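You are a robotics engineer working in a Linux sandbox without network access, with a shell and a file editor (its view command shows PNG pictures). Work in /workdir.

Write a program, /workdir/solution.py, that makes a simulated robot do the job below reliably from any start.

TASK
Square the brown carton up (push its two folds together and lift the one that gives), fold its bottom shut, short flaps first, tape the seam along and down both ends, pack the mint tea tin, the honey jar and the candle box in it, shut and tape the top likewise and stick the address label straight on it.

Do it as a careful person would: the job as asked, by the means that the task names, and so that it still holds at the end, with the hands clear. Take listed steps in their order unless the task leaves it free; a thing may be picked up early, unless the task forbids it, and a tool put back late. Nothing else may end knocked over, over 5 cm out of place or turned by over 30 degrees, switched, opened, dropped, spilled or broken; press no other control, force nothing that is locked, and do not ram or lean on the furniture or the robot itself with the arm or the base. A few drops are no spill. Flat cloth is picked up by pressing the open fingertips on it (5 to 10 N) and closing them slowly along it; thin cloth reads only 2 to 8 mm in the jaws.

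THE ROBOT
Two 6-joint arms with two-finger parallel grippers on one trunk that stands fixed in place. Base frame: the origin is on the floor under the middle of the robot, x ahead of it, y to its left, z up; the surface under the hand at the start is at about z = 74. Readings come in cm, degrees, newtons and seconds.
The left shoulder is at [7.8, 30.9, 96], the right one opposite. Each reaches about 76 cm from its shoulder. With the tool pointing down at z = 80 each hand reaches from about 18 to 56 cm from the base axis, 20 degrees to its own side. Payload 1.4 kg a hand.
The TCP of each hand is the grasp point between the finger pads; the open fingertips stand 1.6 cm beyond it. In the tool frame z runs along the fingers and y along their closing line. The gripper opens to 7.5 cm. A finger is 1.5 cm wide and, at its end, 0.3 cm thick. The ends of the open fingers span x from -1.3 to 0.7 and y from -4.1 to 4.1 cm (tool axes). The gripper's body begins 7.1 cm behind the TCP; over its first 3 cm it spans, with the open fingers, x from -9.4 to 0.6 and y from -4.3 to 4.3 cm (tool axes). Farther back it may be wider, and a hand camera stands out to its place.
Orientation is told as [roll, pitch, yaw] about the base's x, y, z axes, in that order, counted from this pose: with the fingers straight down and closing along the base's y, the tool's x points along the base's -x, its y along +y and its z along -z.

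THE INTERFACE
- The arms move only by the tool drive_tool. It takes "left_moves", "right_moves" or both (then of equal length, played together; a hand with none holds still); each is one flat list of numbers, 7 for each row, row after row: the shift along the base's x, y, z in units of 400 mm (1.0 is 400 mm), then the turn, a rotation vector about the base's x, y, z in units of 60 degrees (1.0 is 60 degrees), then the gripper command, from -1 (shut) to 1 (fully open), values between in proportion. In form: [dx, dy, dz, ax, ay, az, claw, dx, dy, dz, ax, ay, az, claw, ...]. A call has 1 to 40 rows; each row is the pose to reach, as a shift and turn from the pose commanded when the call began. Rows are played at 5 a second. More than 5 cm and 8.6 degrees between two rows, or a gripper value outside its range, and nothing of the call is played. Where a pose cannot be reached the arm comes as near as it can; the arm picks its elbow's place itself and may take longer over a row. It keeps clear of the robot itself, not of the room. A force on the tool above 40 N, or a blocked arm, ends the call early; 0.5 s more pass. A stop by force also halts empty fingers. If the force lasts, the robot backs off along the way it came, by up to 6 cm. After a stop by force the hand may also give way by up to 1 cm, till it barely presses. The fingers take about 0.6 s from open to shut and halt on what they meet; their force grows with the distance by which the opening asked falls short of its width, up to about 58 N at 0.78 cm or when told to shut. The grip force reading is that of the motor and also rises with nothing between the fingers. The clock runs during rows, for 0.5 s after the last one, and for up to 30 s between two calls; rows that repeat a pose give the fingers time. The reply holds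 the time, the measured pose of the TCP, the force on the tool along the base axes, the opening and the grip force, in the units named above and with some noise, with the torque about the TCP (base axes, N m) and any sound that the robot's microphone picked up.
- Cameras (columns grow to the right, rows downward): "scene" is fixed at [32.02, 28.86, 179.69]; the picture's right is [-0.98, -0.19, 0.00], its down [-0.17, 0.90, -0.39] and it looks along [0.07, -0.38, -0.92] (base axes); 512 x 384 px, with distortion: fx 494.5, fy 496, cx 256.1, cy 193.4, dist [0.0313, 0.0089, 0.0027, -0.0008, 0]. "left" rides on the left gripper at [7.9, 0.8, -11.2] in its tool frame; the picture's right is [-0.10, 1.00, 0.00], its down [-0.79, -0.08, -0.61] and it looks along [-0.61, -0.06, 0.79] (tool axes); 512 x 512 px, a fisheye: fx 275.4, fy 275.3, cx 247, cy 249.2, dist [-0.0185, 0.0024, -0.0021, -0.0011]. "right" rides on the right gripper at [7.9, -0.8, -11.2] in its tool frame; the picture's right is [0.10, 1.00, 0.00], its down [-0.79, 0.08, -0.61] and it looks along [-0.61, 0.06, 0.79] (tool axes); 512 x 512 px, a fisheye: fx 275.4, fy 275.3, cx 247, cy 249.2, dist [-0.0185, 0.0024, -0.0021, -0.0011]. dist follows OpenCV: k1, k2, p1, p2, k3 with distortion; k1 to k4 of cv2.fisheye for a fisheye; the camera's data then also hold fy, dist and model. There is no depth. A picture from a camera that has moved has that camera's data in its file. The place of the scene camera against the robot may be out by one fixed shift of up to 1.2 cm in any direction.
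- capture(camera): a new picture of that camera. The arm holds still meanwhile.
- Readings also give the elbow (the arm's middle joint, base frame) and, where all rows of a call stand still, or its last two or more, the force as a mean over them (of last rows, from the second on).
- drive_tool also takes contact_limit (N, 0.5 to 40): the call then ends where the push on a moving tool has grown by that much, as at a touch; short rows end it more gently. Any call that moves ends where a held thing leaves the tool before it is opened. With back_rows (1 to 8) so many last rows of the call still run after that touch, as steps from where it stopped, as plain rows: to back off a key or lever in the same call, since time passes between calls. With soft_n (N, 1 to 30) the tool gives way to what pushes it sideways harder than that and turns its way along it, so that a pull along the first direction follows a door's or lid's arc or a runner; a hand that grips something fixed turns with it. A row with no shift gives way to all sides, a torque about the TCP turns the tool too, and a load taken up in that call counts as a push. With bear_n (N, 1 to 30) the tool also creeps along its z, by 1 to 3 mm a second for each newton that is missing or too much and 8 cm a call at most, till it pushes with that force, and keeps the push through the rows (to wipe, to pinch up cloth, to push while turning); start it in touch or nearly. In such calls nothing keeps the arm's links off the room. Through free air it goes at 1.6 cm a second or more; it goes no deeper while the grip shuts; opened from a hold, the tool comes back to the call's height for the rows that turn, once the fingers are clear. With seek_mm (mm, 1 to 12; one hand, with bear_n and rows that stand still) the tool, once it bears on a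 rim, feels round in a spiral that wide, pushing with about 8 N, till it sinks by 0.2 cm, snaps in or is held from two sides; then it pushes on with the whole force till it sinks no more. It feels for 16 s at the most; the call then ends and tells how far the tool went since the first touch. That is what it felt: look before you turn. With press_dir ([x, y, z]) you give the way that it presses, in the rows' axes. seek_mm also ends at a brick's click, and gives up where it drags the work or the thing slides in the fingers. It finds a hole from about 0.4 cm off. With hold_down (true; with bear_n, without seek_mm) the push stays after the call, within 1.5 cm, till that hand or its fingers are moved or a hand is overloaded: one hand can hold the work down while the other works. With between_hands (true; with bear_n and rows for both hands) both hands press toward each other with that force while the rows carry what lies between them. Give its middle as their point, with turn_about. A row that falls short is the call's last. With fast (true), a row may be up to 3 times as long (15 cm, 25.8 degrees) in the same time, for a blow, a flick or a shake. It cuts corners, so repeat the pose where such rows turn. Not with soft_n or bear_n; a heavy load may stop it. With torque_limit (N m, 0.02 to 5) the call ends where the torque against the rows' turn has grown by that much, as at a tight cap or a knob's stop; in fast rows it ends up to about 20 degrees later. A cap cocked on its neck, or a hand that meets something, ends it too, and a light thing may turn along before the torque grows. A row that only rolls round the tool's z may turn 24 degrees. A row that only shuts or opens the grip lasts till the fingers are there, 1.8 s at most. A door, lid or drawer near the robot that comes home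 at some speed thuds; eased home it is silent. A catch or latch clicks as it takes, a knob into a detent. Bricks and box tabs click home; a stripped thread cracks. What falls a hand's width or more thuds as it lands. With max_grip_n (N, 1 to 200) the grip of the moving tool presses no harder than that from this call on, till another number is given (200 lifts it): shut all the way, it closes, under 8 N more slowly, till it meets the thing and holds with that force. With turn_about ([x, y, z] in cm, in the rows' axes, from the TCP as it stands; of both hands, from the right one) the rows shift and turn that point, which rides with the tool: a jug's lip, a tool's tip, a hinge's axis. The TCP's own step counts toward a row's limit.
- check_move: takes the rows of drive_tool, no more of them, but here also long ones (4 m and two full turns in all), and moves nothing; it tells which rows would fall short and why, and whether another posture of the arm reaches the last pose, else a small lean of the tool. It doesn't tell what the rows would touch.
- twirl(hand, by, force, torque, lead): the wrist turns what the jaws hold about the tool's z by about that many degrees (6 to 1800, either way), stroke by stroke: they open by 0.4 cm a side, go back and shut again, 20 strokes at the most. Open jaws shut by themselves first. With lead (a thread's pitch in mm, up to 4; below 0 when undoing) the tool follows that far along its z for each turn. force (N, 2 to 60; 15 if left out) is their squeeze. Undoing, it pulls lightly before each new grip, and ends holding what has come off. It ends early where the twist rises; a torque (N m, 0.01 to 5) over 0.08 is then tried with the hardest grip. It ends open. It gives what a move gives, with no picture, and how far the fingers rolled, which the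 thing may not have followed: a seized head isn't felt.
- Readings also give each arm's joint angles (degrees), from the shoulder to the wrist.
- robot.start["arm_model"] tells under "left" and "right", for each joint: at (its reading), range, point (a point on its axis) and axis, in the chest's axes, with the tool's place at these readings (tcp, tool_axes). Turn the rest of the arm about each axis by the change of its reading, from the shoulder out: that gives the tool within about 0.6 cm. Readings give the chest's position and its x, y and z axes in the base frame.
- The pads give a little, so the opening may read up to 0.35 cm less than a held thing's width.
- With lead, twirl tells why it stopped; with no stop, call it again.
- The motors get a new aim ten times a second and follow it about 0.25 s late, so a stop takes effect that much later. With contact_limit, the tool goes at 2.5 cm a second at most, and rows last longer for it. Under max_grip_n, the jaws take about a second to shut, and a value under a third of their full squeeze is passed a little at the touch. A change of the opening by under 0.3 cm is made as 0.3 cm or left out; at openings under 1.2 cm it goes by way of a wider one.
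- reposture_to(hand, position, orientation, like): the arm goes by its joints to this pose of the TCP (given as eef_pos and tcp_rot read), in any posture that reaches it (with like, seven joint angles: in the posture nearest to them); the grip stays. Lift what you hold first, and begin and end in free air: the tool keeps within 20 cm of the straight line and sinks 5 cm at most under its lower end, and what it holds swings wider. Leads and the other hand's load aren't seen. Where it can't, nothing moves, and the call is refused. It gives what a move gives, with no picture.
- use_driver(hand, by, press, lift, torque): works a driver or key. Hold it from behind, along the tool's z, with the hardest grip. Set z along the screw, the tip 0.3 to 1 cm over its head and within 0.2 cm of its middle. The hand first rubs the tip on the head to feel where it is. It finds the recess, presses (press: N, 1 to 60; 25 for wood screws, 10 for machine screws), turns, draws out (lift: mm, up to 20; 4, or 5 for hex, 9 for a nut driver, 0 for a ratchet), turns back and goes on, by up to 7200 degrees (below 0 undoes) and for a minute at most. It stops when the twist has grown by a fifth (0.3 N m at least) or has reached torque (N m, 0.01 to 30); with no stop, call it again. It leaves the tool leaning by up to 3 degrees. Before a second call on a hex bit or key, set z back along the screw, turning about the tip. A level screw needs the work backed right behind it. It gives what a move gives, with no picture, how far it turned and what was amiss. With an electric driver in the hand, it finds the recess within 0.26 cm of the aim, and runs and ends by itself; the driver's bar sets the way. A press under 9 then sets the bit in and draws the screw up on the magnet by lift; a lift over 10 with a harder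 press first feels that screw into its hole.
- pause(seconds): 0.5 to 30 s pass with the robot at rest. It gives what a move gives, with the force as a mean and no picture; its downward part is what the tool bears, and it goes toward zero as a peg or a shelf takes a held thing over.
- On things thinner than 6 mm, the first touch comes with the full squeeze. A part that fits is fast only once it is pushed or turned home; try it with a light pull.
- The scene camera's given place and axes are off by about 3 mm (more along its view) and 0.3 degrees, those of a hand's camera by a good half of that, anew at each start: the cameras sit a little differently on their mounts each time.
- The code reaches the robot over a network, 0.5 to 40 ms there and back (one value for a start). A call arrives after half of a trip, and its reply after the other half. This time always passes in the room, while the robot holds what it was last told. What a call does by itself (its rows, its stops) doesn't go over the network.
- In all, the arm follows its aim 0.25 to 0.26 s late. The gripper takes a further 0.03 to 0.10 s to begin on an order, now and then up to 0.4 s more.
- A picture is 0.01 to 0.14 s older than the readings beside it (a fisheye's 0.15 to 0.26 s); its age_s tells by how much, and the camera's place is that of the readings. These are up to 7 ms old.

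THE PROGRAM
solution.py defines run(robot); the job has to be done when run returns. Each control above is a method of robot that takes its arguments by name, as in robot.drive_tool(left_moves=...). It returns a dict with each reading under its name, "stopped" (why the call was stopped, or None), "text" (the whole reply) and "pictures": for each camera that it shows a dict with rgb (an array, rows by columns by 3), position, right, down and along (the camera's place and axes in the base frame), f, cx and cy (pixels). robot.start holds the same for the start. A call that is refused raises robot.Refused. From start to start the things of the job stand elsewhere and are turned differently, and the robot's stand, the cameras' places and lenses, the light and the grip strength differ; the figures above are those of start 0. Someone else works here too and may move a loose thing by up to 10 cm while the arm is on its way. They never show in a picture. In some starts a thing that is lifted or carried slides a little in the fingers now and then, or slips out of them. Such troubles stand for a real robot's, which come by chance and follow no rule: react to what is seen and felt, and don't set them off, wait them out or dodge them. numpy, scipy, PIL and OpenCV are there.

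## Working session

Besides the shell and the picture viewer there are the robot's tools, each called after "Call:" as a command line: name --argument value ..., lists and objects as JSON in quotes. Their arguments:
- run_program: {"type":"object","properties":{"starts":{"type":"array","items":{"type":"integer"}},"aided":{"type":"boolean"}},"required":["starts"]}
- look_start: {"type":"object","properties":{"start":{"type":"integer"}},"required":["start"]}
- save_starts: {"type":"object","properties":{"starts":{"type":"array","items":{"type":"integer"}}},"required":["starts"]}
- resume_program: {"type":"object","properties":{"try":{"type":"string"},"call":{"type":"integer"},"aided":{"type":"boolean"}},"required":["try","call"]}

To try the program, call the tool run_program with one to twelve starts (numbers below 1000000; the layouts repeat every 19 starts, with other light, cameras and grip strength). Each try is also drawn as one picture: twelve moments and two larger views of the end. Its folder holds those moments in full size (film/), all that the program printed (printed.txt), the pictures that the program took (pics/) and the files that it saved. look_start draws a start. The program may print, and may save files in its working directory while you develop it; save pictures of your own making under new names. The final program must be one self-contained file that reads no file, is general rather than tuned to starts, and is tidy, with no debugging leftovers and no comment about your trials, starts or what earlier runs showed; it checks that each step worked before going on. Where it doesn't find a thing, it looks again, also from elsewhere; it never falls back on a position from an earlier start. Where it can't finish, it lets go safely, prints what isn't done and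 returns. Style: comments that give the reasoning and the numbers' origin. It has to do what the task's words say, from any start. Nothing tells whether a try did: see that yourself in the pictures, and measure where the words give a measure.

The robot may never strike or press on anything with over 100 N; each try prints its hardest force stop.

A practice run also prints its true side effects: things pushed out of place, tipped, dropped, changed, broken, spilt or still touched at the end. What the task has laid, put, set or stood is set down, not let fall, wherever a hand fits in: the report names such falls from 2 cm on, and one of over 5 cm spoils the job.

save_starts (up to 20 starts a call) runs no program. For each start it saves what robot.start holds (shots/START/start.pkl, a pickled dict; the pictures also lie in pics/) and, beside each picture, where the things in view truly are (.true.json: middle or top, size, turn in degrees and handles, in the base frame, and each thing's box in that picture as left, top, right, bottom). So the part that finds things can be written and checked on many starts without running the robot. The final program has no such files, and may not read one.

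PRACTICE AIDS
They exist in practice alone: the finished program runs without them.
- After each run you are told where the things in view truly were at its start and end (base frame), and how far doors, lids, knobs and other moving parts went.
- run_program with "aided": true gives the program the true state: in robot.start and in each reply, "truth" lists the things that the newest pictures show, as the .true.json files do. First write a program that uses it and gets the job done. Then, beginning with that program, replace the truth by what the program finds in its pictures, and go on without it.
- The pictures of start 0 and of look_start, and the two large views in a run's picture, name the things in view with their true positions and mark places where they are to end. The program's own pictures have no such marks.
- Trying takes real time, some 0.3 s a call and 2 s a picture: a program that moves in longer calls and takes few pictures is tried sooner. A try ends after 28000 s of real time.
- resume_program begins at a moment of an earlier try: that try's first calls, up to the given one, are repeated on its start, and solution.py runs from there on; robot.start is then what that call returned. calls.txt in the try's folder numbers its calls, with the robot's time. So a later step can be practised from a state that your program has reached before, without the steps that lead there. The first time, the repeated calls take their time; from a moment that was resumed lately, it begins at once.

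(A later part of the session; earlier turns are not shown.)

```bash
cd /workdir && cat p/f_see.py p/g_bench.py p/h_gun.py
```

```text
# ---------------------------------------------------------------- seeing

def hidden(eye, points, boxes):
    """Whether a box stands between the eye and each point. The boxes count as a little smaller than they are."""
    start = points + unit(eye - points) * 0.3
    blocked = np.zeros(points.shape[:-1], bool)
    for centre, R, half in boxes:
        a, way = (start - centre) @ R, (eye - start) @ R + 1e-9
        reach = np.sign(way) * np.maximum(half - 0.3, 0.02)
        blocked |= np.maximum(((-reach - a) / way).max(-1), 0) < np.minimum(((reach - a) / way).min(-1), 1)
    return blocked


class View:
    """A picture prepared for fitting models to it. Some forty are needed at once, so they are kept in 16-bit fixed point."""

    ONE = 4096

    def __init__(self, camera, rig):
        self.camera = camera
        free, rgb = self.free_of_robot(rig), camera.rgb.astype(np.float32)
        self.free = np.int16(free * self.ONE)
        # The table, which fills most of the picture, gives the camera's brightness and colour cast.
        light = np.log(cv2.GaussianBlur(rgb, (0, 0), 1) + 12) @ np.float32([[1 / 3, 1, 0], [1 / 3, -1, 1], [1 / 3, 0, -1]])
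        table = camera.project(grid(range(28, 58, 2), range(-60, 30, 2), [TABLE]))[None]
        table = self.read(light * self.ONE, table)[self.read(self.free, table) > 0.9]
        self.tint = np.int16((light - np.median(table[table[:, 1] > 0.15] if len(table) > 30 else light[free], 0)) * self.ONE)
        # Edges as vectors of twice their angle, so that opposite gradients add up and grain cancels out.
        smooth = np.sqrt(cv2.GaussianBlur(rgb, (0, 0), 0.8))
        gx, gy = cv2.Sobel(smooth, -1, 1, 0), cv2.Sobel(smooth, -1, 0, 1)
        energy = (gx * gx + gy * gy).sum(-1)
        scale = self.free / (energy + cv2.GaussianBlur(energy, (0, 0), 2) + 4 * np.median(energy[free]))
        self.edges = np.int16(np.dstack([(gy * gy - gx * gx).sum(-1) * scale, -2 * (gx * gy).sum(-1) * scale]))
        self.blurred = {}

    def free_of_robot(self, rig):
        camera = self.camera
        mask = camera.mask.copy()
        boxes = BODY[1:] if camera.name == 'scene' else []
        for arm in rig.arms:
            q, gap = camera.postures[arm.name]
            if arm.name == camera.name:
                # Each finger moves about 22 pixels for each cm that it opens.
                for half, side in ((GRIPPER_OUTLINE[:8], 1), (GRIPPER_OUTLINE[8:], -1)):
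                    cv2.fillConvexPoly(mask, cv2.convexHull(np.int32([*half, *(half + (side * 11 * gap, 0))])), 0) if gap > 1 else None
            else:
                boxes = boxes + link_boxes(arm.side, arm.true(q), gap, arm.shift)
        for centre, R, half in boxes:
            corners = centre + grid(*[(-1, 0, 1)] * 3) * (half + 0.5) @ R.T
            ahead = unit(corners - camera.p) @ camera.R[:, 2] > 0.2
            if ahead.sum() > 2:
                cv2.fillConvexPoly(mask, cv2.convexHull(np.int32(camera.project(corners[ahead]))), 0)
        return cv2.erode(mask, np.ones((5, 5)), borderValue=0) > 0

    def read(self, picture, pixels):
        return cv2.remap(picture, pixels.astype(np.float32), None, cv2.INTER_LINEAR) / np.float32(self.ONE)

    def sees(self, points, boxes):
        return self.read(self.free, self.camera.project(points)[None])[0] * ~hidden(self.camera.p, points, boxes)

    def edge_match(self, points, directions, blur):
        """About 1 where the picture has an edge at the point and along the direction, about 0 in grain."""
        if blur not in self.blurred:
            self.blurred[blur] = cv2.GaussianBlur(self.edges, (0, 0), blur)
        pixels = self.camera.project(points)
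        way = unit(self.camera.project(points + directions * 0.1) - pixels + 1e-6)
        found = self.read(self.blurred[blur], pixels) * (1.3 + 0.5 * blur)
        return found[..., 0] * (way[..., 0] ** 2 - way[..., 1] ** 2) + found[..., 1] * 2 * way[..., 0] * way[..., 1]

    def tint_match(self, points, tints):
        pixels = self.camera.project(points)
        off = (self.read(self.tint, pixels) - tints) / TINT_SPREAD
        free = self.read(self.free, pixels)
        return np.exp(-dot(off, off) / 2) * free, free


def peak(candidates, scores):
    """The middle of the candidates that score nearly best."""
    return candidates[scores >= scores.max() - 0.05 * np.ptp(scores)].mean(0)


def colour_score(views, thing):
    if not thing.spots:
        return 0
    points = thing.placed(np.vstack(list(thing.spots.values())))
    tints = np.vstack([[TINTS[name]] * len(own) for name, own in thing.spots.items()])
    match, seen = sum(np.array(view.tint_match(points, tints)) for view in views)
    return (match / (seen + 1)).mean(-1)


def edge_score(views, model, boxes, blur, samples):
    """A function that tells for an array of models how well the edges are found that are in sight as this one stands.

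    A score of 0.5 means that most of them are.
    """
    seen = np.array([view.sees(model.edges()[0], boxes + model.boxes()) > 0.9 for view in views])
    pick = np.random.default_rng(0).permutation(np.flatnonzero(seen.any(0)))[:samples]
    seen = seen[:, pick]

    def score(models):
        points, directions = np.broadcast_arrays(*models.edges(pick))
        found = [view.edge_match(points[:, own], directions[:, own], blur).sum(1) for view, own in zip(views, seen) if own.any()]
        return sum(found, np.zeros(len(points))) / max(seen.sum(), 12)

    return score


def vary(model, reach, score, tries):
    """The model with the fields named in reach changed, by no more than that, so that its score is highest."""
    now, span = vec(*[getattr(model, name) for name in reach]), vec(*reach.values())
    best, least = search(lambda x: -score(replace(model, **dict(zip(reach, x.T)))), now - span, now + span, tries, 3)
    return replace(model, **dict(zip(reach, best))), -least


def locate(views, model, far, turn, others=(), **more):
    """Finds a thing within far cm and turn degrees of where the model has it; more: other fields to fit, and by how much.

    Returns the fitted model and its score.
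    """
    boxes, guesses = boxes_of(others), [model]
    radius = norm((model.edges()[0] - model.at())[:, :2]).max()
    if far > 2:
        steps, turns = np.arange(-far, far, 1.3), np.linspace(-turn, turn, 1 + 2 * round(turn * radius / 90))
        places = grid(model.x + steps, model.y + steps, model.yaw + turns)
        by_edges, scores = edge_score(views, model, boxes, 5, 50), []
        for part in np.array_split(places, 1 + len(places) // 3000):
            models = replace(model, x=part[:, 0], y=part[:, 1], yaw=part[:, 2])
            # A thing does not stand in another one: the tin's lid is as golden as the jar's.
            scores.append((colour_score(views, models) if model.spots else by_edges(models)) - (box_distance(models.at(0, 0, 4), boxes) < 1))
        scores, guesses = np.concatenate(scores), []
        # Creases and print look much like edges, so the best few places all get a closer look.
        for _ in range(2 if model.spots else 5):
            x, y, yaw = places[scores.argmax()]
            guesses.append(replace(model, x=x, y=y, yaw=yaw))
            scores[norm(places[:, :2] - (x, y)) < 3] = -9
    reach, fits = dict(x=2, y=2, yaw=min(turn, 200 / radius), **more), []
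    for guess in guesses:
        points = guess.edges()[0]
        near = sorted(views, key=lambda view: -view.sees(points, boxes).mean() / norm(view.camera.p - guess.at()))[:6]
        by_edges = edge_score(near, guess, boxes, 3.5, 70)
        guess = vary(guess, reach, lambda models: by_edges(models) + colour_score(near, models) / 2, 700)[0]
        guess, score = vary(guess, {name: span * 0.3 for name, span in reach.items()}, edge_score(near, guess, boxes, 2, 120), 150)
        fits.append((score + colour_score(near, replace(guess, x=vec(guess.x))), guess, near))
    _, model, near = max(fits, key=lambda fit: fit[0])
    return vary(model, {name: span * 0.12 for name, span in reach.items()}, edge_score(near, model, boxes, 1, 400), 100)


def flap_angle(views, carton, name, low, high):
    """The angle in this range at which the pictures show the flap's edges best, and its score."""
    panel = 4 + (SHORT + LONG).index(name)
    angles = np.arange(low, high + 1, 1.5)
    points, directions = replace(carton, **{name: angles}).edges(CARTON_MARKS[:, 0] == panel)
    boxes = [solid for i, solid in enumerate(carton.boxes()) if i != panel]
    others = np.delete(carton.panels(), panel, 0)
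    outlines = others[:, None, 0] + rectangle(0, 0, 0, 2, 2, 0.1)[:, 0, :2] @ others[:, 1:]
    found = seen = 0
    for view in views:
        # An edge counts for little where another panel explains it.
        worth = cv2.polylines(np.full_like(view.free, view.ONE), np.int32(view.camera.project(outlines) + 0.5), True, 0.3 * view.ONE, 5)
        weights = view.sees(points.reshape(-1, 3), boxes).reshape(len(angles), -1) * view.read(worth, view.camera.project(points))
        found, seen = found + (view.edge_match(points, directions, 2) * weights).sum(1), seen + weights.sum(1)
    score = found / np.maximum(seen, 0.4 * len(views) * points.shape[1])
    # Where the pictures show little, the angle that was expected is the likelier one.
    best = (score + 0.12 * np.exp(-((angles - getattr(carton, name)) / 15) ** 2)).argmax()
    return angles[best], score[best]
# ---------------------------------------------------------------- the bench: what is known about the table

class Bench:
    """The robot with what it has seen of the table."""

    def __init__(self, rig):
        self.rig, self.left, self.right = rig, rig.left, rig.right
        self.things = {}         # by name, all that stands on the table
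        self.homes = {}          # the same as it was first seen
        self.gun_place = None    # where the tape gun lies between its uses
        self.doubts = []         # how else the carton may stand, while a step is under way
        self.failures = 0        # of the step that is under way
        self.views = []          # the latest look
        self.bare = None         # for each square cm, the distance to the table's edge or to something unknown

    @property
    def carton(self):
        return self.things['carton']

    def note(self, thing):
        self.things[thing.name] = thing
        return thing

    def others(self, *names):
        return [thing for thing in self.things.values() if thing.name not in names]

    def space(self, *without):
        return Space(BODY + [TABLE_TOP] + boxes_of(self.others(*without)))

    def bare_at(self, points):
        x, y = np.clip(np.round(points[..., :2] - (10, -90)).astype(int), 0, (69, 139)).T
        return self.bare[x, y].T

    def view(self, arm, target, space, way=None, distance=36.0):
        """A hand camera's picture of the target, if possible from this direction."""
        rig = self.rig
        space = space.beside(rig.other(arm))
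        blockers = link_boxes(-arm.side, rig.other(arm).q, 0) + BODY

        def poses(x):
            sight = rz(x[:, 0]) @ ry(90 + x[:, 1])
            # The fingers cover the picture's lower half; what lies 12 degrees off the tool's axis is in the clear.
            R = sight @ rz(x[:, 2]) @ ry(12)
            eye = target - sight[..., 2] * x[:, 3:]
            return eye - R @ (EYE * (1, arm.side, 1)), R, eye

        def cost(x):
            p, R, eye = poses(x)
            q = arm.solve(p, R)[0]
            wish = ((x[:, 3] - distance) / 6) ** 2 + (norm(q - arm.aim) / 120) ** 2
            wish += 12 * (1 - unit(eye - target) @ (Z if way is None else unit(way)))
            line = target + np.linspace(0.2, 1, 6)[:, None, None] * (eye - target)
            return posture_cost(arm, p, R, arm.grip, space, wish + 5 * (box_distance(line, blockers).min(0) < 4), room=4, keep=120)

        x, least = search(cost, (-180, 25, -180, 0.7 * distance), (180, 90, 180, 1.4 * distance), 2500, 3)
        if least > 200:
            raise Trouble(f'the {arm.name} camera cannot be brought to bear')
        p, R, _ = poses(x[None])
        travel(rig, arm, (p[0], R[0]), space, hold=3)
        return rig.capture(arm.name)

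    def look(self, model, *arms, aim=False, least=0.25, **more):
        """Finds a thing that should be where the model has it, but may have been moved by a hand's breadth.

        The first pictures are taken from where the arms stand, unless aim is set. more: other fields to fit.
        """
        doubts, others = [guess for guess in self.doubts if guess.name == model.name], self.others(model.name)
        for way, turn in ((Z + 0.5 * Y, 30), (Z - 0.5 * X, 60), (Z + 0.5 * X, 90)):
            space = self.space(model.name).plus(boxes_of([model, *doubts]))
            cameras = [self.view(arm, model.at(), space, way * (1, arm.side, 1)) if aim else self.rig.capture(arm.name) for arm in arms]
            self.views = [View(camera, self.rig) for camera in cameras + [self.rig.capture('scene')]]
            found, score = locate(self.views, model, 0, 8, others, **more)
            fits = [locate(self.views, model, 12, turn, others, **more)]
            fits += [locate(self.views, guess, 12, turn, others, skew=min(guess.skew / 4, 12)) for guess in doubts]
            moved, better = max(fits, key=lambda fit: fit[1])
            if better > score + 0.05:
                found, score = moved, better
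            report(self, model, found, score, fits)  # DEV
            if score > least:
                self.doubts = [] if doubts else self.doubts
                return self.note(found)
            aim = True
        raise Trouble(f'the {model.name} is not to be seen')

    def settle_doubt(self, **more):
        """Looks whether the carton has come to stand as was hoped, or in one of the other ways."""
        hoped, *self.doubts = *self.doubts, self.carton
        self.note(hoped)
        return self.look(hoped, *self.rig.arms, aim=True, **more)

    def approach(self, name, poses, gap, **more):
        """Brings the hands to poses(thing), {arm: pose}, and sees from there where the thing is now."""
        for _ in range(4):
            thing = self.things[name]
            planned = poses(thing)
            bring(self.rig, planned, self.space(), gap, hold=3)
            seen = self.look(thing, *planned, **more)
            there = all(norm(arm.goal[0] - pose[0]) < 0.1 for arm, pose in planned.items())
            if there and norm(seen.at() - thing.at()) < 1.5 and abs(seen.yaw - thing.yaw) < 9:
                return seen
        raise Trouble(f'the {name} does not stay where it is')

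    def best_place(self, thing, wish, give, room, extra=lambda places: 0):
        """The thing at the place (x, y, yaw) that comes nearest to the wish and leaves it room.

        give: by how much each may miss the wish at a cost of 1. room: balls, in the thing's frame and with their height
        above the table, that have to be free; those on the table also have to lie on its bare top.
        """
        boxes = BODY + boxes_of(self.others(thing.name))

        def cost(places):
            points = point_of(*places.T[:2], TABLE)[:, None] + room[:, :3] @ rz(-places[:, 2])
            lack = np.maximum(room[:, 3] - box_distance(points, boxes), 0).max(1)
            off = np.maximum(1 - self.bare_at(points[:, room[:, 2] == 0]) / 2, 0).mean(1)
            return norm((places - wish) / give) ** 2 + 9 * lack ** 2 + 40 * off + extra(places)

        (x, y, yaw), least = search(cost, vec(*wish) - 4 * vec(*give), vec(*wish) + 4 * vec(*give), 1500, 4)
        print('  place', thing.name, fmt((x, y, yaw)), 'cost %.1f' % least)  # DEV
        return replace(thing, x=x, y=y, yaw=yaw)

    def survey_pictures(self, way):
        """Pictures of each arm's side of the table, from this direction."""
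        cameras = []
        for arm, targets in ((self.left, ((36, 16), (42, -8))), (self.right, ((40, -26), (38, -54)))):
            cameras += [self.view(arm, vec(*target, TABLE + 3), UNSEEN, way, 42) for target in targets]
            park(self.rig, arm, UNSEEN)
        return cameras

    def find_all(self, cameras):
        """Finds everything, in the parts of the table that the arms can work in. The last four cameras look from above."""
        rig, views = self.rig, [View(camera, self.rig) for camera in cameras]

        def find(model, where, far, turn, least=0.3, **more):
            guess = replace(model, **dict(zip(('x', 'y', 'yaw'), where)))
            region = guess.at() + grid([-1, 0, 1], [-1, 0, 1], [0]) * far * 0.7
            # Each part of the region is searched in the views that show it best.
            quality = np.array([view.sees(region, []) * unit(view.camera.p - region)[:, 2] / norm(view.camera.p - region) for view in views])
            found = locate([views[i] for i in np.unique(np.argsort(-quality, 0)[:2])], guess, far, turn, self.others(model.name), **more)[0]
            found, score = locate(views, found, 0, min(turn, 10), self.others(model.name), **more)
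            if score < least:
                raise Trouble(f'the {model.name} is not to be seen')
            return self.note(found)

        # Matching pictures with one another leaves the height of the whole open by a centimetre or two; the label settles it.
        label = find(LABEL, (50, 14, 0), 24, 50, z=2)
        drop = Z * (label.z - TABLE)
        rig.scene_shift, rig.left.shift, rig.right.shift = rig.scene_shift - drop, rig.left.shift - drop, rig.right.shift - drop
        for camera in cameras:
            camera.place(rig)
        self.note(replace(label, z=TABLE))
        find(LEAFLET, (60, -17, 0), 20, 20)
        find(GUN, (40, -54, 0), 22, 50)
        find(Carton(0, 0, 0, FLAT, lying=1), (38, -24, -95), 20, 40, least=0.2)
        candles, tin = find(CANDLES, (36, 16, 0), 26, 90), find(TIN, (36, 16, 0), 26, 45)
        middle, row = (candles.at() + tin.at()) / 2, candles.at() - tin.at()
        jar = find(JAR, (*middle[:2], 0), 12, 0, least=0.25)
        # The tray's rim hardly shows against the table, but the goods stand in a row along its middle.
        find(TRAY, (jar.x, jar.y, math.degrees(math.atan2(row[1], row[0]))), 0, 5, least=0)
        self.map_table(views)
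        self.homes = dict(self.things)

    def map_table(self, views):
        """Bare table is what looks like wood from some side, or lies under a known thing."""
        cells = grid(range(10, 80), range(-90, 50), [TABLE]).reshape(70, 140, 3)
        wood = np.sort([view.tint_match(cells, 0)[0] for view in views], 0)[-2] > 0.55
        known = box_distance(cells + Z, boxes_of(self.others('carton'))) < 2.5
        bare = cv2.morphologyEx(np.uint8((wood | known) & (cells[..., 0] > 16)), cv2.MORPH_CLOSE, np.ones((3, 3)))
        self.bare = cv2.distanceTransform(np.pad(bare, 1), cv2.DIST_L2, 3)[1:-1, 1:-1]
# ---------------------------------------------------------------- carrying things

def in_hand(filling, g, G):
    """A thing's balls in the frame of a tool that has this pose in the thing's."""
    return np.c_[(filling[:, :3] - g) @ G, filling[:, 3]]


def pick_up(bench, arm, name, grip, gaps, squeeze, filling, load):
    """Lifts a thing. grip(thing): the tool's pose in its frame. gaps: of the open jaws and with the thing between them.

    filling: balls that fill it. load: its weight and its centre of mass. Both are in its frame.
    """
    rig, plan = bench.rig, []

    def hover(thing):
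        plan[:] = g, G = grip(thing)
        return {arm: (thing.at(*g) + 7.5 * Z, thing.R @ G)}

    thing = bench.approach(name, hover, gap=gaps[0])
    g, G = plan
    rig.move(arm, (thing.at(*g) + 3 * Z, thing.R @ G), step=1.5)
    rig.settle(arm)
    rig.shift(arm, -3 * Z, step=0.8, hold=1)
    rig.jaws(arm, 0, max_grip_n=squeeze)
    if abs(arm.gap - gaps[1]) > 0.4:
        raise Trouble(f'the fingers missed the {name}')
    arm.cargo = bench.things.pop(name), g, G
    arm.held, arm.load = in_hand(filling, g, G), (load[0], (load[1] - g) @ G)
    rig.shift(arm, 6 * Z, step=1.5)


def set_down(bench, arm, place=None):
    """Sets what the hand carries on the table: at this place, or where it came from."""
    rig, (thing, g, G) = bench.rig, arm.cargo
    place = place or thing
    travel(rig, arm, (place.at(*g) + 4 * Z, place.R @ G), bench.space())
    rig.settle(arm)
    rig.shift(arm, -4 * Z, step=0.8, hold=1)
    arm.let_go()
    bench.note(place)
    rig.jaws(arm, max(6, arm.gap + 1.5))
    rig.shift(arm, 8 * Z, step=2, hold=2)
    return bench.look(place, arm)


def withdraw(bench):
    """Ends whatever the hands were at: they put back what they carry, let go of the carton and go to their sides."""
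    rig = bench.rig
    for arm in rig.arms:
        arm.trim = np.zeros(6)
        with suppress(Stopped):
            if arm.cargo:
                rig.jaws(arm, 0)
            elif arm.grip == 0 and arm.gap > 0.15:
                rig.jaws(arm, max(3.5, arm.gap + 1.5))
        if arm.cargo and arm.gap < 1:
            # It has slipped out, and will be looked for under the hand.
            (thing, g, G), (p, R) = arm.cargo, arm.pose
            x, y, _ = p - R @ G.T @ g
            bench.note(replace(thing, x=x, y=y, yaw=thing.yaw + rotvec(R @ G.T @ thing.R.T)[2]))
            arm.let_go()
    for arm in rig.arms * 2:
        with suppress(Stopped):       # if one arm is in the other's way, that one gets free at its second turn
            back_off(rig, arm, bench.space(), 4)
    for arm in sorted(rig.arms, key=lambda arm: bool(arm.cargo)):
        if arm.cargo:
            set_down(bench, arm)
        park(rig, arm, bench.space().plus(boxes_of(bench.doubts)))


# ---------------------------------------------------------------- the tape gun

# In the gun's frame: where its handle is gripped, its roller, and its centre of mass (from the torque that it causes).
HANDLE, ROLLER, GUN_MASS, GUN_WEIGHT = vec(-5.5, -1.7, 2.5), vec(14, -4.9, 2.9), vec(3, 0.3, 2.6), 4.2
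HANDLE_WIDTH = 2.17
GUN_BALLS = np.vstack([balls(ring(3.65, 1.05, 2.9, 2.8, 8)[:, 0], 2.7), balls(grid([-14, -11, -8], [-1.65], [2.9]), 1.6),
                       balls(grid([10], [-2], [1.6, 4.2]), 1.5), balls(grid([14], [-4.9], [1.4, 4.4]), 1.2)])
# Only with the hand's camera toward the roller does the wrist have the range for a whole seam. As the gun lies at first,
# the wrist cannot turn that far, so it is first laid aside at another angle with the plain grip.
# The work grips go by the angle of the flaps underneath: once they are shut, the carton is lower and the hand has to lean more.
# It then grips nearer to the handle's end, which its body would meet.
PLAIN_GRIP = HANDLE, ry(-18) @ DOWN
WORK_GRIPS = {0: (HANDLE, ry(-20) @ rz(180) @ DOWN), 90: (HANDLE + (-2, 0, 0.6), ry(-32) @ rz(180) @ DOWN)}


def take_gun(bench, grip):
    pick_up(bench, bench.right, GUN.name, grip, (6, HANDLE_WIDTH), 200, GUN_BALLS, (GUN_WEIGHT, GUN_MASS))


def move_gun(bench, place):
    """Lays the gun at this place, with a grip as near to the plain one as the arm can take both here and there."""
    arm = bench.right

    def there(gun, slack):
        return max(norm(gun.at() - place.at()), abs(wrap(gun.yaw - place.yaw)) / 3) < slack

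    def grip(gun):
        aside, lean, flip = np.vstack([grid(range(-40, 41, 5), (-18, -30, -42), [0]), grid(range(-40, 41, 5), (-18, -4, 10), [180])]).T
        g, G = HANDLE + 0.03 * abs(aside)[:, None] * Z, rx(aside) @ ry(lean) @ rz(flip) @ DOWN
        margins = [arm.solve(now.placed(g) + up * Z, now.R @ G)[1] for now in (gun, place) for up in (0, 8)]
        best = np.argmin(strain(np.min(margins, 0)) + abs(aside) + abs(lean + 18) / 6 + flip / 90)
        return g[best], G[best]

    if not there(bench.things[GUN.name], 2):
        take_gun(bench, grip)
        if not there(set_down(bench, arm, place), 3.5):
            raise Trouble('the tape gun has not come to its place')


def lay_gun_aside(bench, flat):
    """Lays the gun out of the way of the flat carton's next place, and so that it can be taken up for work."""
    arm, gun = bench.right, bench.homes[GUN.name]
    room = np.vstack([GUN_BALLS + (0, 0, 0, 2), GUN_BALLS * (1, 1, 0, 0)])

    def awkward(places):
        guns = replace(gun, x=places[:, 0], y=places[:, 1], yaw=places[:, 2])
        margins = [arm.solve(guns.at(*g) + up * Z, guns.R @ G)[1] for g, G in (PLAIN_GRIP, *WORK_GRIPS.values()) for up in (0, 8)]
        near = box_distance(guns.placed(GUN_BALLS[:, :3]), flat.boxes()[:4]) - GUN_BALLS[:, 3]
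        return 3 * strain(np.min(margins, 0)) + 2 * np.maximum(8 - near.min(1), 0) ** 2

    bench.gun_place = bench.best_place(gun, (gun.x, min(gun.y, -58), gun.yaw + 15), (5, 5, 20), room, awkward)
    move_gun(bench, bench.gun_place)
```

```bash
cd /workdir && cat p/i_square.py
```

```text
# ---------------------------------------------------------------- squaring the carton up

def part_way(carton, change, share):
    """The carton when this share of a change to its fields is made."""
    return replace(carton, **{name: getattr(carton, name) * (1 - share) + to * share for name, to in change.items()})


def flat_place(bench):
    """Where the flat carton leaves room for a leaning hand at each fold, and far enough out to be taken by a flap."""
    flat = bench.carton
    outline = rectangle(0, 0, 0, LENGTH + WIDTH, HEIGHT + 2 * FLAP, 4)[:, 0]
    hands = grid([-26.5, -23, 21], [-6, -2, 2, 6], [5])
    wish = (np.clip(flat.x, 39, 43), np.clip(flat.y, -26, -20), np.clip(flat.yaw, -90, -78))
    gun = bench.things.pop(GUN.name)
    place = bench.best_place(flat, wish, (2, 4, 6), np.vstack([balls(outline, 1.5), balls(hands, 3.5)]))
    bench.note(gun)
    return place


def fold_points(carton, skew):
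    """Fingertip points: at the lower left crease, and beside the upper right one when the walls stand at this angle.

    The flat carton gives at 15 to 25 N if the right finger bears on the upper board of its fold. On the lower one it locks.
    """
    R = rz(carton.yaw)
    crease = vec(carton.x, carton.y, TABLE) + R @ X * (LENGTH - WIDTH * cos(carton.skew)) / 2
    height = WIDTH * sin(skew) - np.interp(skew, (FLAT, 30), (0.4, 1.7))
    return crease + R @ vec(-LENGTH - 0.25, 0, 0.1), crease + R @ vec(0.45 + WIDTH * cos(skew), 0, height)


def open_carton(bench):
    """Slides the carton into the open between the fingers, pushes its folds together and lifts the right one."""
    enough = 45 - 3 * bench.failures
    # An open carton that has been dropped nearer to the robot leaves no room for a hand at its flap, and is slid out again.
    if not bench.carton.lying or bench.carton.skew > enough and bench.carton.x > 32.5:
        return
    rig, left, right = bench.rig, bench.left, bench.right
    place, force = flat_place(bench), min(29 + bench.failures, 31)
    # The stages, at keys 0 to 2: as it lies, at its new place, and open as far as the left finger lets it.
    start = bench.carton.skew if bench.carton.skew > 10 else FLAT
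    skews = (start, start, 102)

    def state(key):
        return part_way(bench.carton, dict(x=place.x, y=place.y, yaw=place.yaw), min(key, 1))

    def rotations(most, *leans):
        """The fingers' flat side toward the fold, with a lean from leans[key] across it, and at most this one along it."""
        def choose(key):
            along, out, flip = grid(np.linspace(-1, 1, 13) * (most if key == 1 else 30), leans[key], (0, 180)).T
            return rz(state(key).yaw) @ rx(along) @ ry(out) @ rz(90 + flip) @ DOWN
        return choose

    # The left finger leans out of the rising wall's way. The right one stands upright: its wedge then meets the upper board.
    choices = {left: rotations(10, (-4, -10, -16, -22, -28), (-30,), (-39,)), right: rotations(30, (-4, 1), (1,), (6,))}
    paths = {arm: lambda key, i=i: fold_points(state(key), np.interp(key, range(3), skews))[i] for i, arm in ((1, right), (0, left))}
    things = Space(BODY + boxes_of(bench.others('carton')), [TABLE_TOP])
    poses, level = {}, {left: 0, right: 0}

    def pose(arm, key, out=0.0, up=0.0, squeeze=0.0):
        p, R = poses[arm](key)
        inward = rz(state(key).yaw) @ X * arm.side
        # The left finger is kept on the table, or it rides up over the thin fold.
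        return p - inward * out + Z * (up + level[arm]), R, inward * squeeze + (inward * 2 - Z * (2 + squeeze / 10)) * (arm is left and up == 0)

    def hover(_):
        poses.update(plan_tips(rig, paths, range(3), lambda arm, key: things, choices, stiff=6))
        return {arm: pose(arm, 0, out=1, up=6)[:2] for arm in paths}

    def go(keys, squeezes, **options):
        rig.follow({arm: [pose(arm, key, squeeze=push) for key, push in np.broadcast(keys, squeezes)] for arm in paths}, **options)

    def swing(*angles):
        """The squeeze that holds the carton open falls as it opens, as in a toggle. Returns how much closer the fingers have come than planned."""
        angles = np.concatenate([np.linspace(a, b, 2 + int(abs(b - a) / 3)) for a, b in zip(angles, angles[1:])])
        keys = np.interp(angles, skews[1:], (1, 2))
        go(keys, np.interp(angles, (10, 14, 22, 30, 45, 60, 72), (force, force - 3, 17, 11, 6, 3.5, 2)) if start == FLAT else 3)
        return slack()

    def slack():
        print('  slack', '%.1f' % ((left.lag - right.lag) @ rz(place.yaw) @ X))  # DEV
        return (left.lag - right.lag) @ rz(place.yaw) @ X

    bench.approach('carton', hover, gap=0)
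    rig.follow({arm: [pose(arm, 0, out=1, up=1.5), pose(arm, 0, out=1, up=0.2), pose(arm, 0, out=1)] for arm in paths})
    if start == FLAT:
        # The fold is only 0.8 cm thick, so the right finger feels for the table. After a failure it stays lower.
        rig.move(right, (*pose(right, 0, out=1, up=-0.5)[:2], -3 * Z), hold=3)
        level[right] = np.clip(right.lag[2], -0.7, 0.7) - 0.3 * (bench.failures % 2)
        print('  level %.1f' % right.lag[2])  # DEV
    for keys in ((0, 0, 0), np.linspace(0, 1, 9)):
        go(keys, 5 if start == FLAT else 2, step=0.6)
        if slack() > 3:
            raise Trouble("a finger slipped off the carton's fold")
    opened = replace(bench.note(place), skew=50).slid(WIDTH / 2 * (cos(50) - cos(start)))
    bench.doubts = [opened]
    if start == FLAT:
        # The right fold is raised a little, so that it is free to give while the squeeze grows.
        go(np.interp((FLAT, FLAT, 5, 7.5, 10), skews[1:], (1, 2)), (8, 11, 14, 14, 14))
        for push in np.linspace(17, force, 5):
            go(np.interp([10], skews[1:], (1, 2)), push, hold=2)
    # Where the carton has only tilted up, flat as it was, the fingers stay too far apart.
    if swing(max(start, 10), max(start, 45)) < -1.2:
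        go(np.linspace(1.4, 1, 12), 6)
        rig.follow({arm: [pose(arm, 1, out=2, up=1)] for arm in paths})
        raise Trouble('the carton does not open')
    swing(45, skews[2])
    rig.robot.pause(seconds=8)
    # The right finger may have slid over the upper fold, so it stays high until it is past it.
    high, last = np.interp((62, 44), skews[1:], (1, 2))
    go(np.linspace(2, high, 9), 0)
    rig.follow({left: [pose(left, last), pose(left, last, out=1.5, up=1.5)], right: [pose(right, high, out=5, up=0.5), pose(right, last, out=1.5)]})
    park(rig, left, bench.space('carton').plus(opened.boxes()))
    # Right before the shoulder its flap is hard to reach, so it is pushed into the room that the left hand has left.
    room = [box_distance(opened.slid(-far).edges()[0], things.things).min() for far in range(25)]
    far = next(far for far in range(25) if opened.slid(-far).y > -21 or room[far] < min(3.5, room[0] - 0.5) or far == 24)
    bench.doubts = [opened.slid(-far)]
    rig.move(right, pose(right, last, out=-far), pose(right, last, out=3 - far))
    if bench.settle_doubt(skew=14).skew < enough:
        raise Trouble('the carton does not stay open')


def pinch(carton, name, x, bend=0, back=0):
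    """A pose with a flap between the jaws, or that far back from there, the hand bent against the flap by this angle.

    x: offset along the hinge, the hand's turn in the flap's plane, a half turn about the fingers, and the grip's depth.
    """
    hinge, out, _ = carton.flap(name, getattr(carton, name))
    _, up, fold = carton.flap(name, getattr(carton, name) + bend)
    along = np.cross(fold, up)
    R = np.stack([along, fold, up], -1) @ ry(x[..., 1]) @ rz(180 * (x[..., 2] > 0)) @ DOWN
    return hinge + along * x[..., :1] + out * (FLAP - x[..., 3:4]) + unit(out + 2 * up) * back, R


def cramp(x):
    """The cost of a pinch in which the flap's edge comes near the gripper's body, 7.1 cm behind the pads, or the camera."""
    R = ry(x[:, 1]) @ rz(180 * (x[:, 2] > 0)) @ DOWN
    points = point_of(x[:, 0], 0, -x[:, 3]) + np.array([R @ vec(-9.4, 0, -7.1), R @ vec(-4.5, 0, -7.1), R @ vec(8.6, 0, -12.1)])
    room = box_distance(points, [box((0, 0, -FLAP), (LENGTH, LENGTH, 2 * FLAP))]).T - (0, 0, 2)
    return 30 * np.maximum(1.2 - room.min(1), 0) ** 2


def take_flaps(rig, poses):
    """Shuts the jaws of each arm on a flap. poses(back): {arm: pose}."""
    rig.follow({arm: [poses(6)[arm], pose] for arm, pose in poses(0).items()})
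    if max(norm(arm.lag) for arm in poses(0)) > 1.8:
        raise Trouble("a finger met the edge of the carton's flap")
    for arm in poses(0):
        arm.grip = 0
    rig.follow({arm: [pose] for arm, pose in poses(0).items()}, hold=6, max_grip_n=30)
    if not all(0.15 < arm.gap < 1 for arm in poses(0)):
        raise Trouble("the fingers missed the carton's flap")


class FlapGrips:
    """Each hand holds one of two opposite flaps. Their moves are told as changes to the carton's fields."""

    def __init__(self, bench, names, farthest, last):
        """Takes the flaps. farthest: the largest change that the hands will have to make. last: where they will let go."""
        self.bench, self.rig, self.last, self.plans = bench, bench.rig, last, {}
        self.names = dict(zip(self.rig.arms, names if names == SHORT else names[::-1]))
        carton = bench.approach('carton', lambda carton: self.plan(carton, replace(carton, **farthest)), gap=4.5, skew=4)
        take_flaps(self.rig, lambda back: self.poses(carton, back))

    def pose(self, arm, carton, x, back):
        """x[4]: how far the hand leans outward at least, which keeps the two apart while the carton is still narrow."""
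        name = self.names[arm]
        return pinch(carton, name, x, np.clip(-x[..., 4] - getattr(carton, name), -20, 0), back)

    def poses(self, carton, back=0):
        return {arm: self.pose(arm, carton, x, back) for arm, x in self.plans.items()}

    def plan(self, carton, farthest):
        self.plans.clear()
        for arm in self.rig.arms * 2:
            other, reach = self.rig.other(arm), 7 if self.names[arm] in LONG else 4

            def cost(x):
                total = norm(x[:, [0, 1, 4]] / (3, 20, 8)) ** 2 + 3 * (3.5 - x[:, 3]) + cramp(x)
                # A flap that cannot give way blocks the jaws' rack, which crosses the gap 5.3 cm behind the pads.
                total += 30 * np.maximum(x[:, 3] + 0.6 - 5.3 * cos(x[:, 1]), 0) ** 2
                for now, back in ((carton, 0), (carton, 6), (farthest, 0), (replace(carton, **self.last), 6)):
                    loose = [now.boxes()[4 + (SHORT + LONG).index(name)] for name in SHORT + LONG if name not in self.names.values()]
                    space = self.bench.space('carton').plus(work=loose)
                    if other in self.plans:
                        space = space.beside(other, other.solve(*self.pose(other, now, self.plans[other], back))[0], 4.5)
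                    total = posture_cost(arm, *self.pose(arm, now, x, back), 4.5, space, total, 1.5, 200)
                return total

            self.plans[arm], least = search(cost, (-reach, -55, -1, 2.2, 0), (reach, 55, 1, 3.5, 20), 800, 3)
            cost(self.plans[arm][None]); print('  hand pair', arm.name, self.plans[arm], '%.0f' % least)  # DEV
        return self.poses(carton, 6)

    def go(self, change, **options):
        """The flaps swing round their hinges, so the way is taken in steps of a few degrees."""
        carton = self.bench.carton
        count = 1 + int(max(abs(to - getattr(carton, name)) for name, to in change.items()) / 6)
        way = [self.poses(part_way(carton, change, share)) for share in np.arange(1, count + 1) / count]
        self.rig.follow({arm: [poses[arm] for poses in way] for arm in self.plans}, **options)
        self.bench.note(replace(carton, **change))

    def let_go(self):
        """Waits until the creases have set, and eases the flaps back to where they will stay."""
        self.rig.robot.pause(seconds=7)
        for arm in self.rig.arms:
            arm.trim = np.zeros(6)
        self.go(self.last)
        for arm in self.rig.arms:
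            arm.grip = 3.5
        self.go(self.last, hold=3)
        self.rig.follow({arm: [pose] for arm, pose in self.poses(self.bench.carton, 6).items()}, step=1.5)


def shear(bench, held):
    """Each hand takes a long flap of the standing carton, and they move past each other till the walls meet at this angle.

    The flaps are bent outward meanwhile, which clears the way for the short ones.
    """
    grips = FlapGrips(bench, LONG, dict(skew=held, near=-55, far=-55), dict(skew=90, near=-20, far=-20))
    bench.doubts = [replace(bench.carton, skew=skew, near=-20, far=-20) for skew in np.linspace(90, bench.carton.skew, 3)]
    grips.go(dict(near=-20, far=-20))
    grips.go(dict(skew=held), hold=6, steer=bench.rig.arms)
    grips.go(dict(near=-55, far=-55), hold=3)
    grips.go(dict(near=-5, far=-5))
    grips.let_go()
    return bench.settle_doubt(skew=14)


def set_square(bench):
    """Card springs back by a third, so the creases have to be held at about 140 degrees to stay square."""
    held = 142
    for _ in range(4):
        if abs(bench.carton.skew - 90) < 4:
            return
        before = bench.carton.skew
        skew = shear(bench, held if before < 90 else 65).skew
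        held = min(held + (90 - skew) / 0.62, 155)
    raise Trouble('the carton does not stay square')


# ---------------------------------------------------------------- moving it and turning it over

def stands_at(carton, place, slack=2.5):
    """slack: in cm, and in two degrees."""
    return not carton.lying and max(norm((carton.x - place.x, carton.y - place.y)), abs(carton.yaw - place.yaw) / 2) < slack


def slide(bench, place, slack=2.5):
    """Slides the standing carton to this place. Fingertips slip on its walls, so two opposite corners sit in the open jaws."""
    rig, aim, gap, plans = bench.rig, dict(x=place.x, y=place.y, yaw=place.yaw), 4.5, {}
    # Squeezed across its corners, a carton with no tape on it would go out of square.
    squeeze = 6 if bench.carton.under else 1

    def corner(arm, carton):
        middle, half, _ = carton.wall(arm.name)
        return middle + half * arm.side + 2 * Z

    def straddle(arm, carton, x, off=0):
        """x: the hand's turn from the line that halves the corner, its roll, its lean and a half turn about the fingers."""
        halving = carton.R @ rz(45 - 90 * arm.side)
        # A right angle lies on the half circle over the two fingertips. Board and fingers take up 0.8 cm.
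        middle = rz(-x[..., 0])[..., 0] * gap / 2 * cos(x[..., 1:2]) - X * (0.8 + off)
        R = rz(x[..., 0]) @ rx(x[..., 1]) @ ry(-x[..., 2]) @ rz(180 * (x[..., 3] > 0)) @ DOWN
        return tip_at(corner(arm, carton) + middle @ halving.T, halving @ R)

    def hover(carton):
        def cost(arm, x):
            total = norm(x[:, :2] / (12, 25)) ** 2
            for now in carton, replace(carton, **aim):
                for off in 0, 3.5:
                    total = posture_cost(arm, *straddle(arm, now, x, off), gap, bench.space('carton').plus(work=now.boxes()), total, 1.5)
            return total

        plans.update(best_hand([arm], cost, (-22, -35, 15, -1), (22, 35, 85, 1), "take the carton's corner") for arm in rig.arms)
        return {arm: straddle(arm, carton, x, 3.5) for arm, x in plans.items()}

    def go(carton, holds):
        """The table's friction holds the soft arms back. In line with the two, only the lag that they share is due to it."""
        along = unit(corner(rig.right, carton) - corner(rig.left, carton))
        rig.follow({arm: [(*straddle(arm, carton, x), (along * arm.side * squeeze + making_up[arm]) * hold) for hold in holds]
                    for arm, x in plans.items()}, step=0.7)
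        across, shared = np.cross(Z, along), (rig.left.lag + rig.right.lag) @ along / 2
        for arm in rig.arms:
            making_up[arm] = making_up[arm] - along * shared - across * (arm.lag @ across)
            if norm(arm.lag) > 4:
                raise Trouble("a hand slipped off the carton's corner")

    for tries_left in (2, 1, 0):
        if stands_at(bench.carton, place, slack if tries_left else slack + 1.2):
            return
        if not tries_left:
            raise Trouble('the carton has not come to its place')
        start, making_up = bench.approach('carton', hover, gap), dict.fromkeys(rig.arms, NO_FORCE)
        end = replace(start, **aim)
        for arm in rig.arms:
            rig.settle(arm)
        go(start, np.linspace(0, 1, 6))
        for share in *np.linspace(0, 1, 3 + int(max(norm(corner(arm, end) - corner(arm, start)) for arm in rig.arms) / 2))[1:], 1, 1:
            # With both fingers on the carton the robot may take it for held, and then for lost.
            with suppress(Lost):
                go(bench.note(part_way(start, aim, share)), [1])
        with suppress(Lost):
            go(end, np.linspace(1, 0, 6))
        for arm in rig.arms:
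            arm.grip = gap + 1
        rig.follow({arm: [straddle(arm, end, x), straddle(arm, end, x, 3.5)] for arm, x in plans.items()})
        bench.look(end, *rig.arms, aim=True)
        print('  SLIDE err', fmt([getattr(bench.carton, k) - to for k, to in aim.items()]), *[x.round() for x in plans.values()], flaps_text())  # DEV


def carry(bench, place, arms):
    """Takes the carton by its far long flap, the upper one as it lies, and stands it at this place with that end up.

    The hand keeps its hold; returns a function that lets go.
    """
    rig, plan = bench.rig, []

    def state(carton, x, share):
        """x[4] and x[5]: the flap's bend as the carton lies and as it stands, which spares the wrist its extremes."""
        bent = replace(carton, far=-x[..., 4]) if carton.lying else carton
        return part_way(bent, dict(x=place.x, y=place.y, yaw=place.yaw, lying=0, far=x[..., 5] if carton.lying else carton.far), share)

    def pose(carton, x, share, back=0):
        if share:
            return pinch(state(carton, x, share), 'far', x, 0, back)
        return pinch(carton, 'far', x, state(carton, x, 0).far - carton.far, back)

    def hover(carton):
        def cost(arm, x):
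            space = bench.space('carton').beside(rig.other(arm))
            # Held beside its centre of mass, the carton would turn in the jaws.
            total = norm((x[:, [0, 1, 4, 5]] - (WIDTH / 2 * cos(carton.skew), 0, 0, 0)) / (2, 25, 14, 6)) ** 2 + 2 * (3.5 - x[:, 3]) + cramp(x)
            for share, up, back in (0, 0, 0), (0, 0, 6), (1, 0, 0), (1, 0, 6), (0.25, 4, 0), (0.5, 4, 0), (0.75, 4, 0), (1, 4, 0):
                p, R = pose(carton, x, share, back)
                work = () if up else state(carton, x[0], share).boxes()[:7]
                total = posture_cost(arm, p + up * carton.lying * Z, R, 4, space.plus(work=work), total, 1.5)
            return total

        plan[:] = arm, x = best_hand(arms, cost, (-6, -50, -1, 2.4, 5, 0), (7, 50, 1, 3.5, 48, 15), 'take the carton by its flap')
        return {arm: pose(carton, x, 0, 6)}

    def let_go():
        rig.jaws(arm, 3)
        rig.move(arm, pose(carton, x, 1, 6), step=1.5)

    for arm in rig.arms:
        park(rig, arm, bench.space())
    carton = bench.approach('carton', hover, gap=6)
    arm, x = plan
    take_flaps(rig, lambda back: {arm: pose(carton, x, 0, back)})
    bench.doubts = [carton] if carton.lying else []
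    bench.note(replace(state(carton, x, 1), far=0 if carton.lying else carton.far))
    way = [pose(carton, x, share) for share in np.linspace(0.01, 1, 10)]
    rig.move(arm, *[(p + Z * min(4, 2 + i) * carton.lying, R) for i, (p, R) in enumerate(way)], step=1.5)
    rig.settle(arm)
    # Jaws that shut at an angle to the flap hold it about a centimetre nearer to its edge.
    rig.move(arm, raised(way[-1], 1.2 * carton.lying), step=0.6, hold=2)
    return let_go


def stand_up(bench, place, slack=2.5):
    if not stands_at(bench.carton, place, slack):
        carry(bench, place, bench.rig.arms)()
        if bench.look(bench.carton, *bench.rig.arms, aim=True, skew=8).lying:
            raise Trouble('the carton does not stand')


def tip_over(bench):
    """Tips the carton off its open flaps and onto its far wall, by pressing on its taped bottom near that edge.

    At 30 degrees or a little more the flaps slip back on the table, so it lies down almost in place.
    """
    rig, arm, plan = bench.rig, bench.right, []

    def press(carton, x, angle, slip=0):
        """x: the hand's outward lean at the start and 11 cm farther out, its lean along the edge and a half turn.

        slip: how far the flaps have come back. The hand's narrow side faces the rising bottom.
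        """
        lever = rx(-angle) @ vec(0, -2, HEIGHT + FLAP + 0.1)
        lean = x[..., 0] + (x[..., 1] - x[..., 0]) * (lever[1] + 2 - slip) / 11
        R = carton.R @ rx(lean) @ rz(180 * (x[..., 3] > 0)) @ ry(x[..., 2]) @ DOWN
        return *tip_at(carton.at(*lever + (0, WIDTH / 2 + 0.2 - slip, -HEIGHT / 2 - FLAP)), R), -5 * carton.R @ unit(lever)

    def hover(carton):
        def cost(_, x):
            space, total = bench.space('carton').beside(bench.left), norm(x[:, :3] / (15, 8, 15)) ** 2
            for angle, slip, up in (42, 0, 0), (0, 0, 0), (0, 0, 3), (52, 8, 0), (52, 8, 6):
                pose = raised(press(carton, x, angle, slip), up)
                total = posture_cost(arm, *pose, 0, space.plus(work=() if angle else carton.boxes()), total, 1.5, keep=100)
            return total

        plan[:] = best_hand([arm], cost, (-10, -10, -30, -1), (30, 45, 10, 1), 'tip the carton over')[1:]
        return {arm: raised(press(carton, *plan, 0), 3)}

    park(rig, bench.left, bench.space())
    carton = bench.approach('carton', hover, gap=0)
    rig.move(arm, raised(press(carton, *plan, 0), 2))
    rig.settle(arm)
    # Once it lies, the open end counts as the upper one.
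    bench.doubts = [Carton(*carton.at(0, 8, 0)[:2], carton.yaw, under=90, lying=1)]
    rig.move(arm, press(carton, *plan, 0)[:2], *[press(carton, *plan, angle) for angle in (0, 0, 0, *range(18))])
    borne = arm.lag[2]
    for angle in range(18, 43, 3):
        rig.move(arm, press(carton, *plan, angle))
        print('  tip', angle, fmt(arm.lag @ carton.R))  # DEV
        if arm.lag[2] < borne - 1.5:
            break
    rig.move(arm, press(carton, *plan, 52, 8)[:2], raised(press(carton, *plan, 52, 8), 6), step=0.6)
    if not bench.settle_doubt(skew=6).lying:
        raise Trouble('the carton does not tip over')
```

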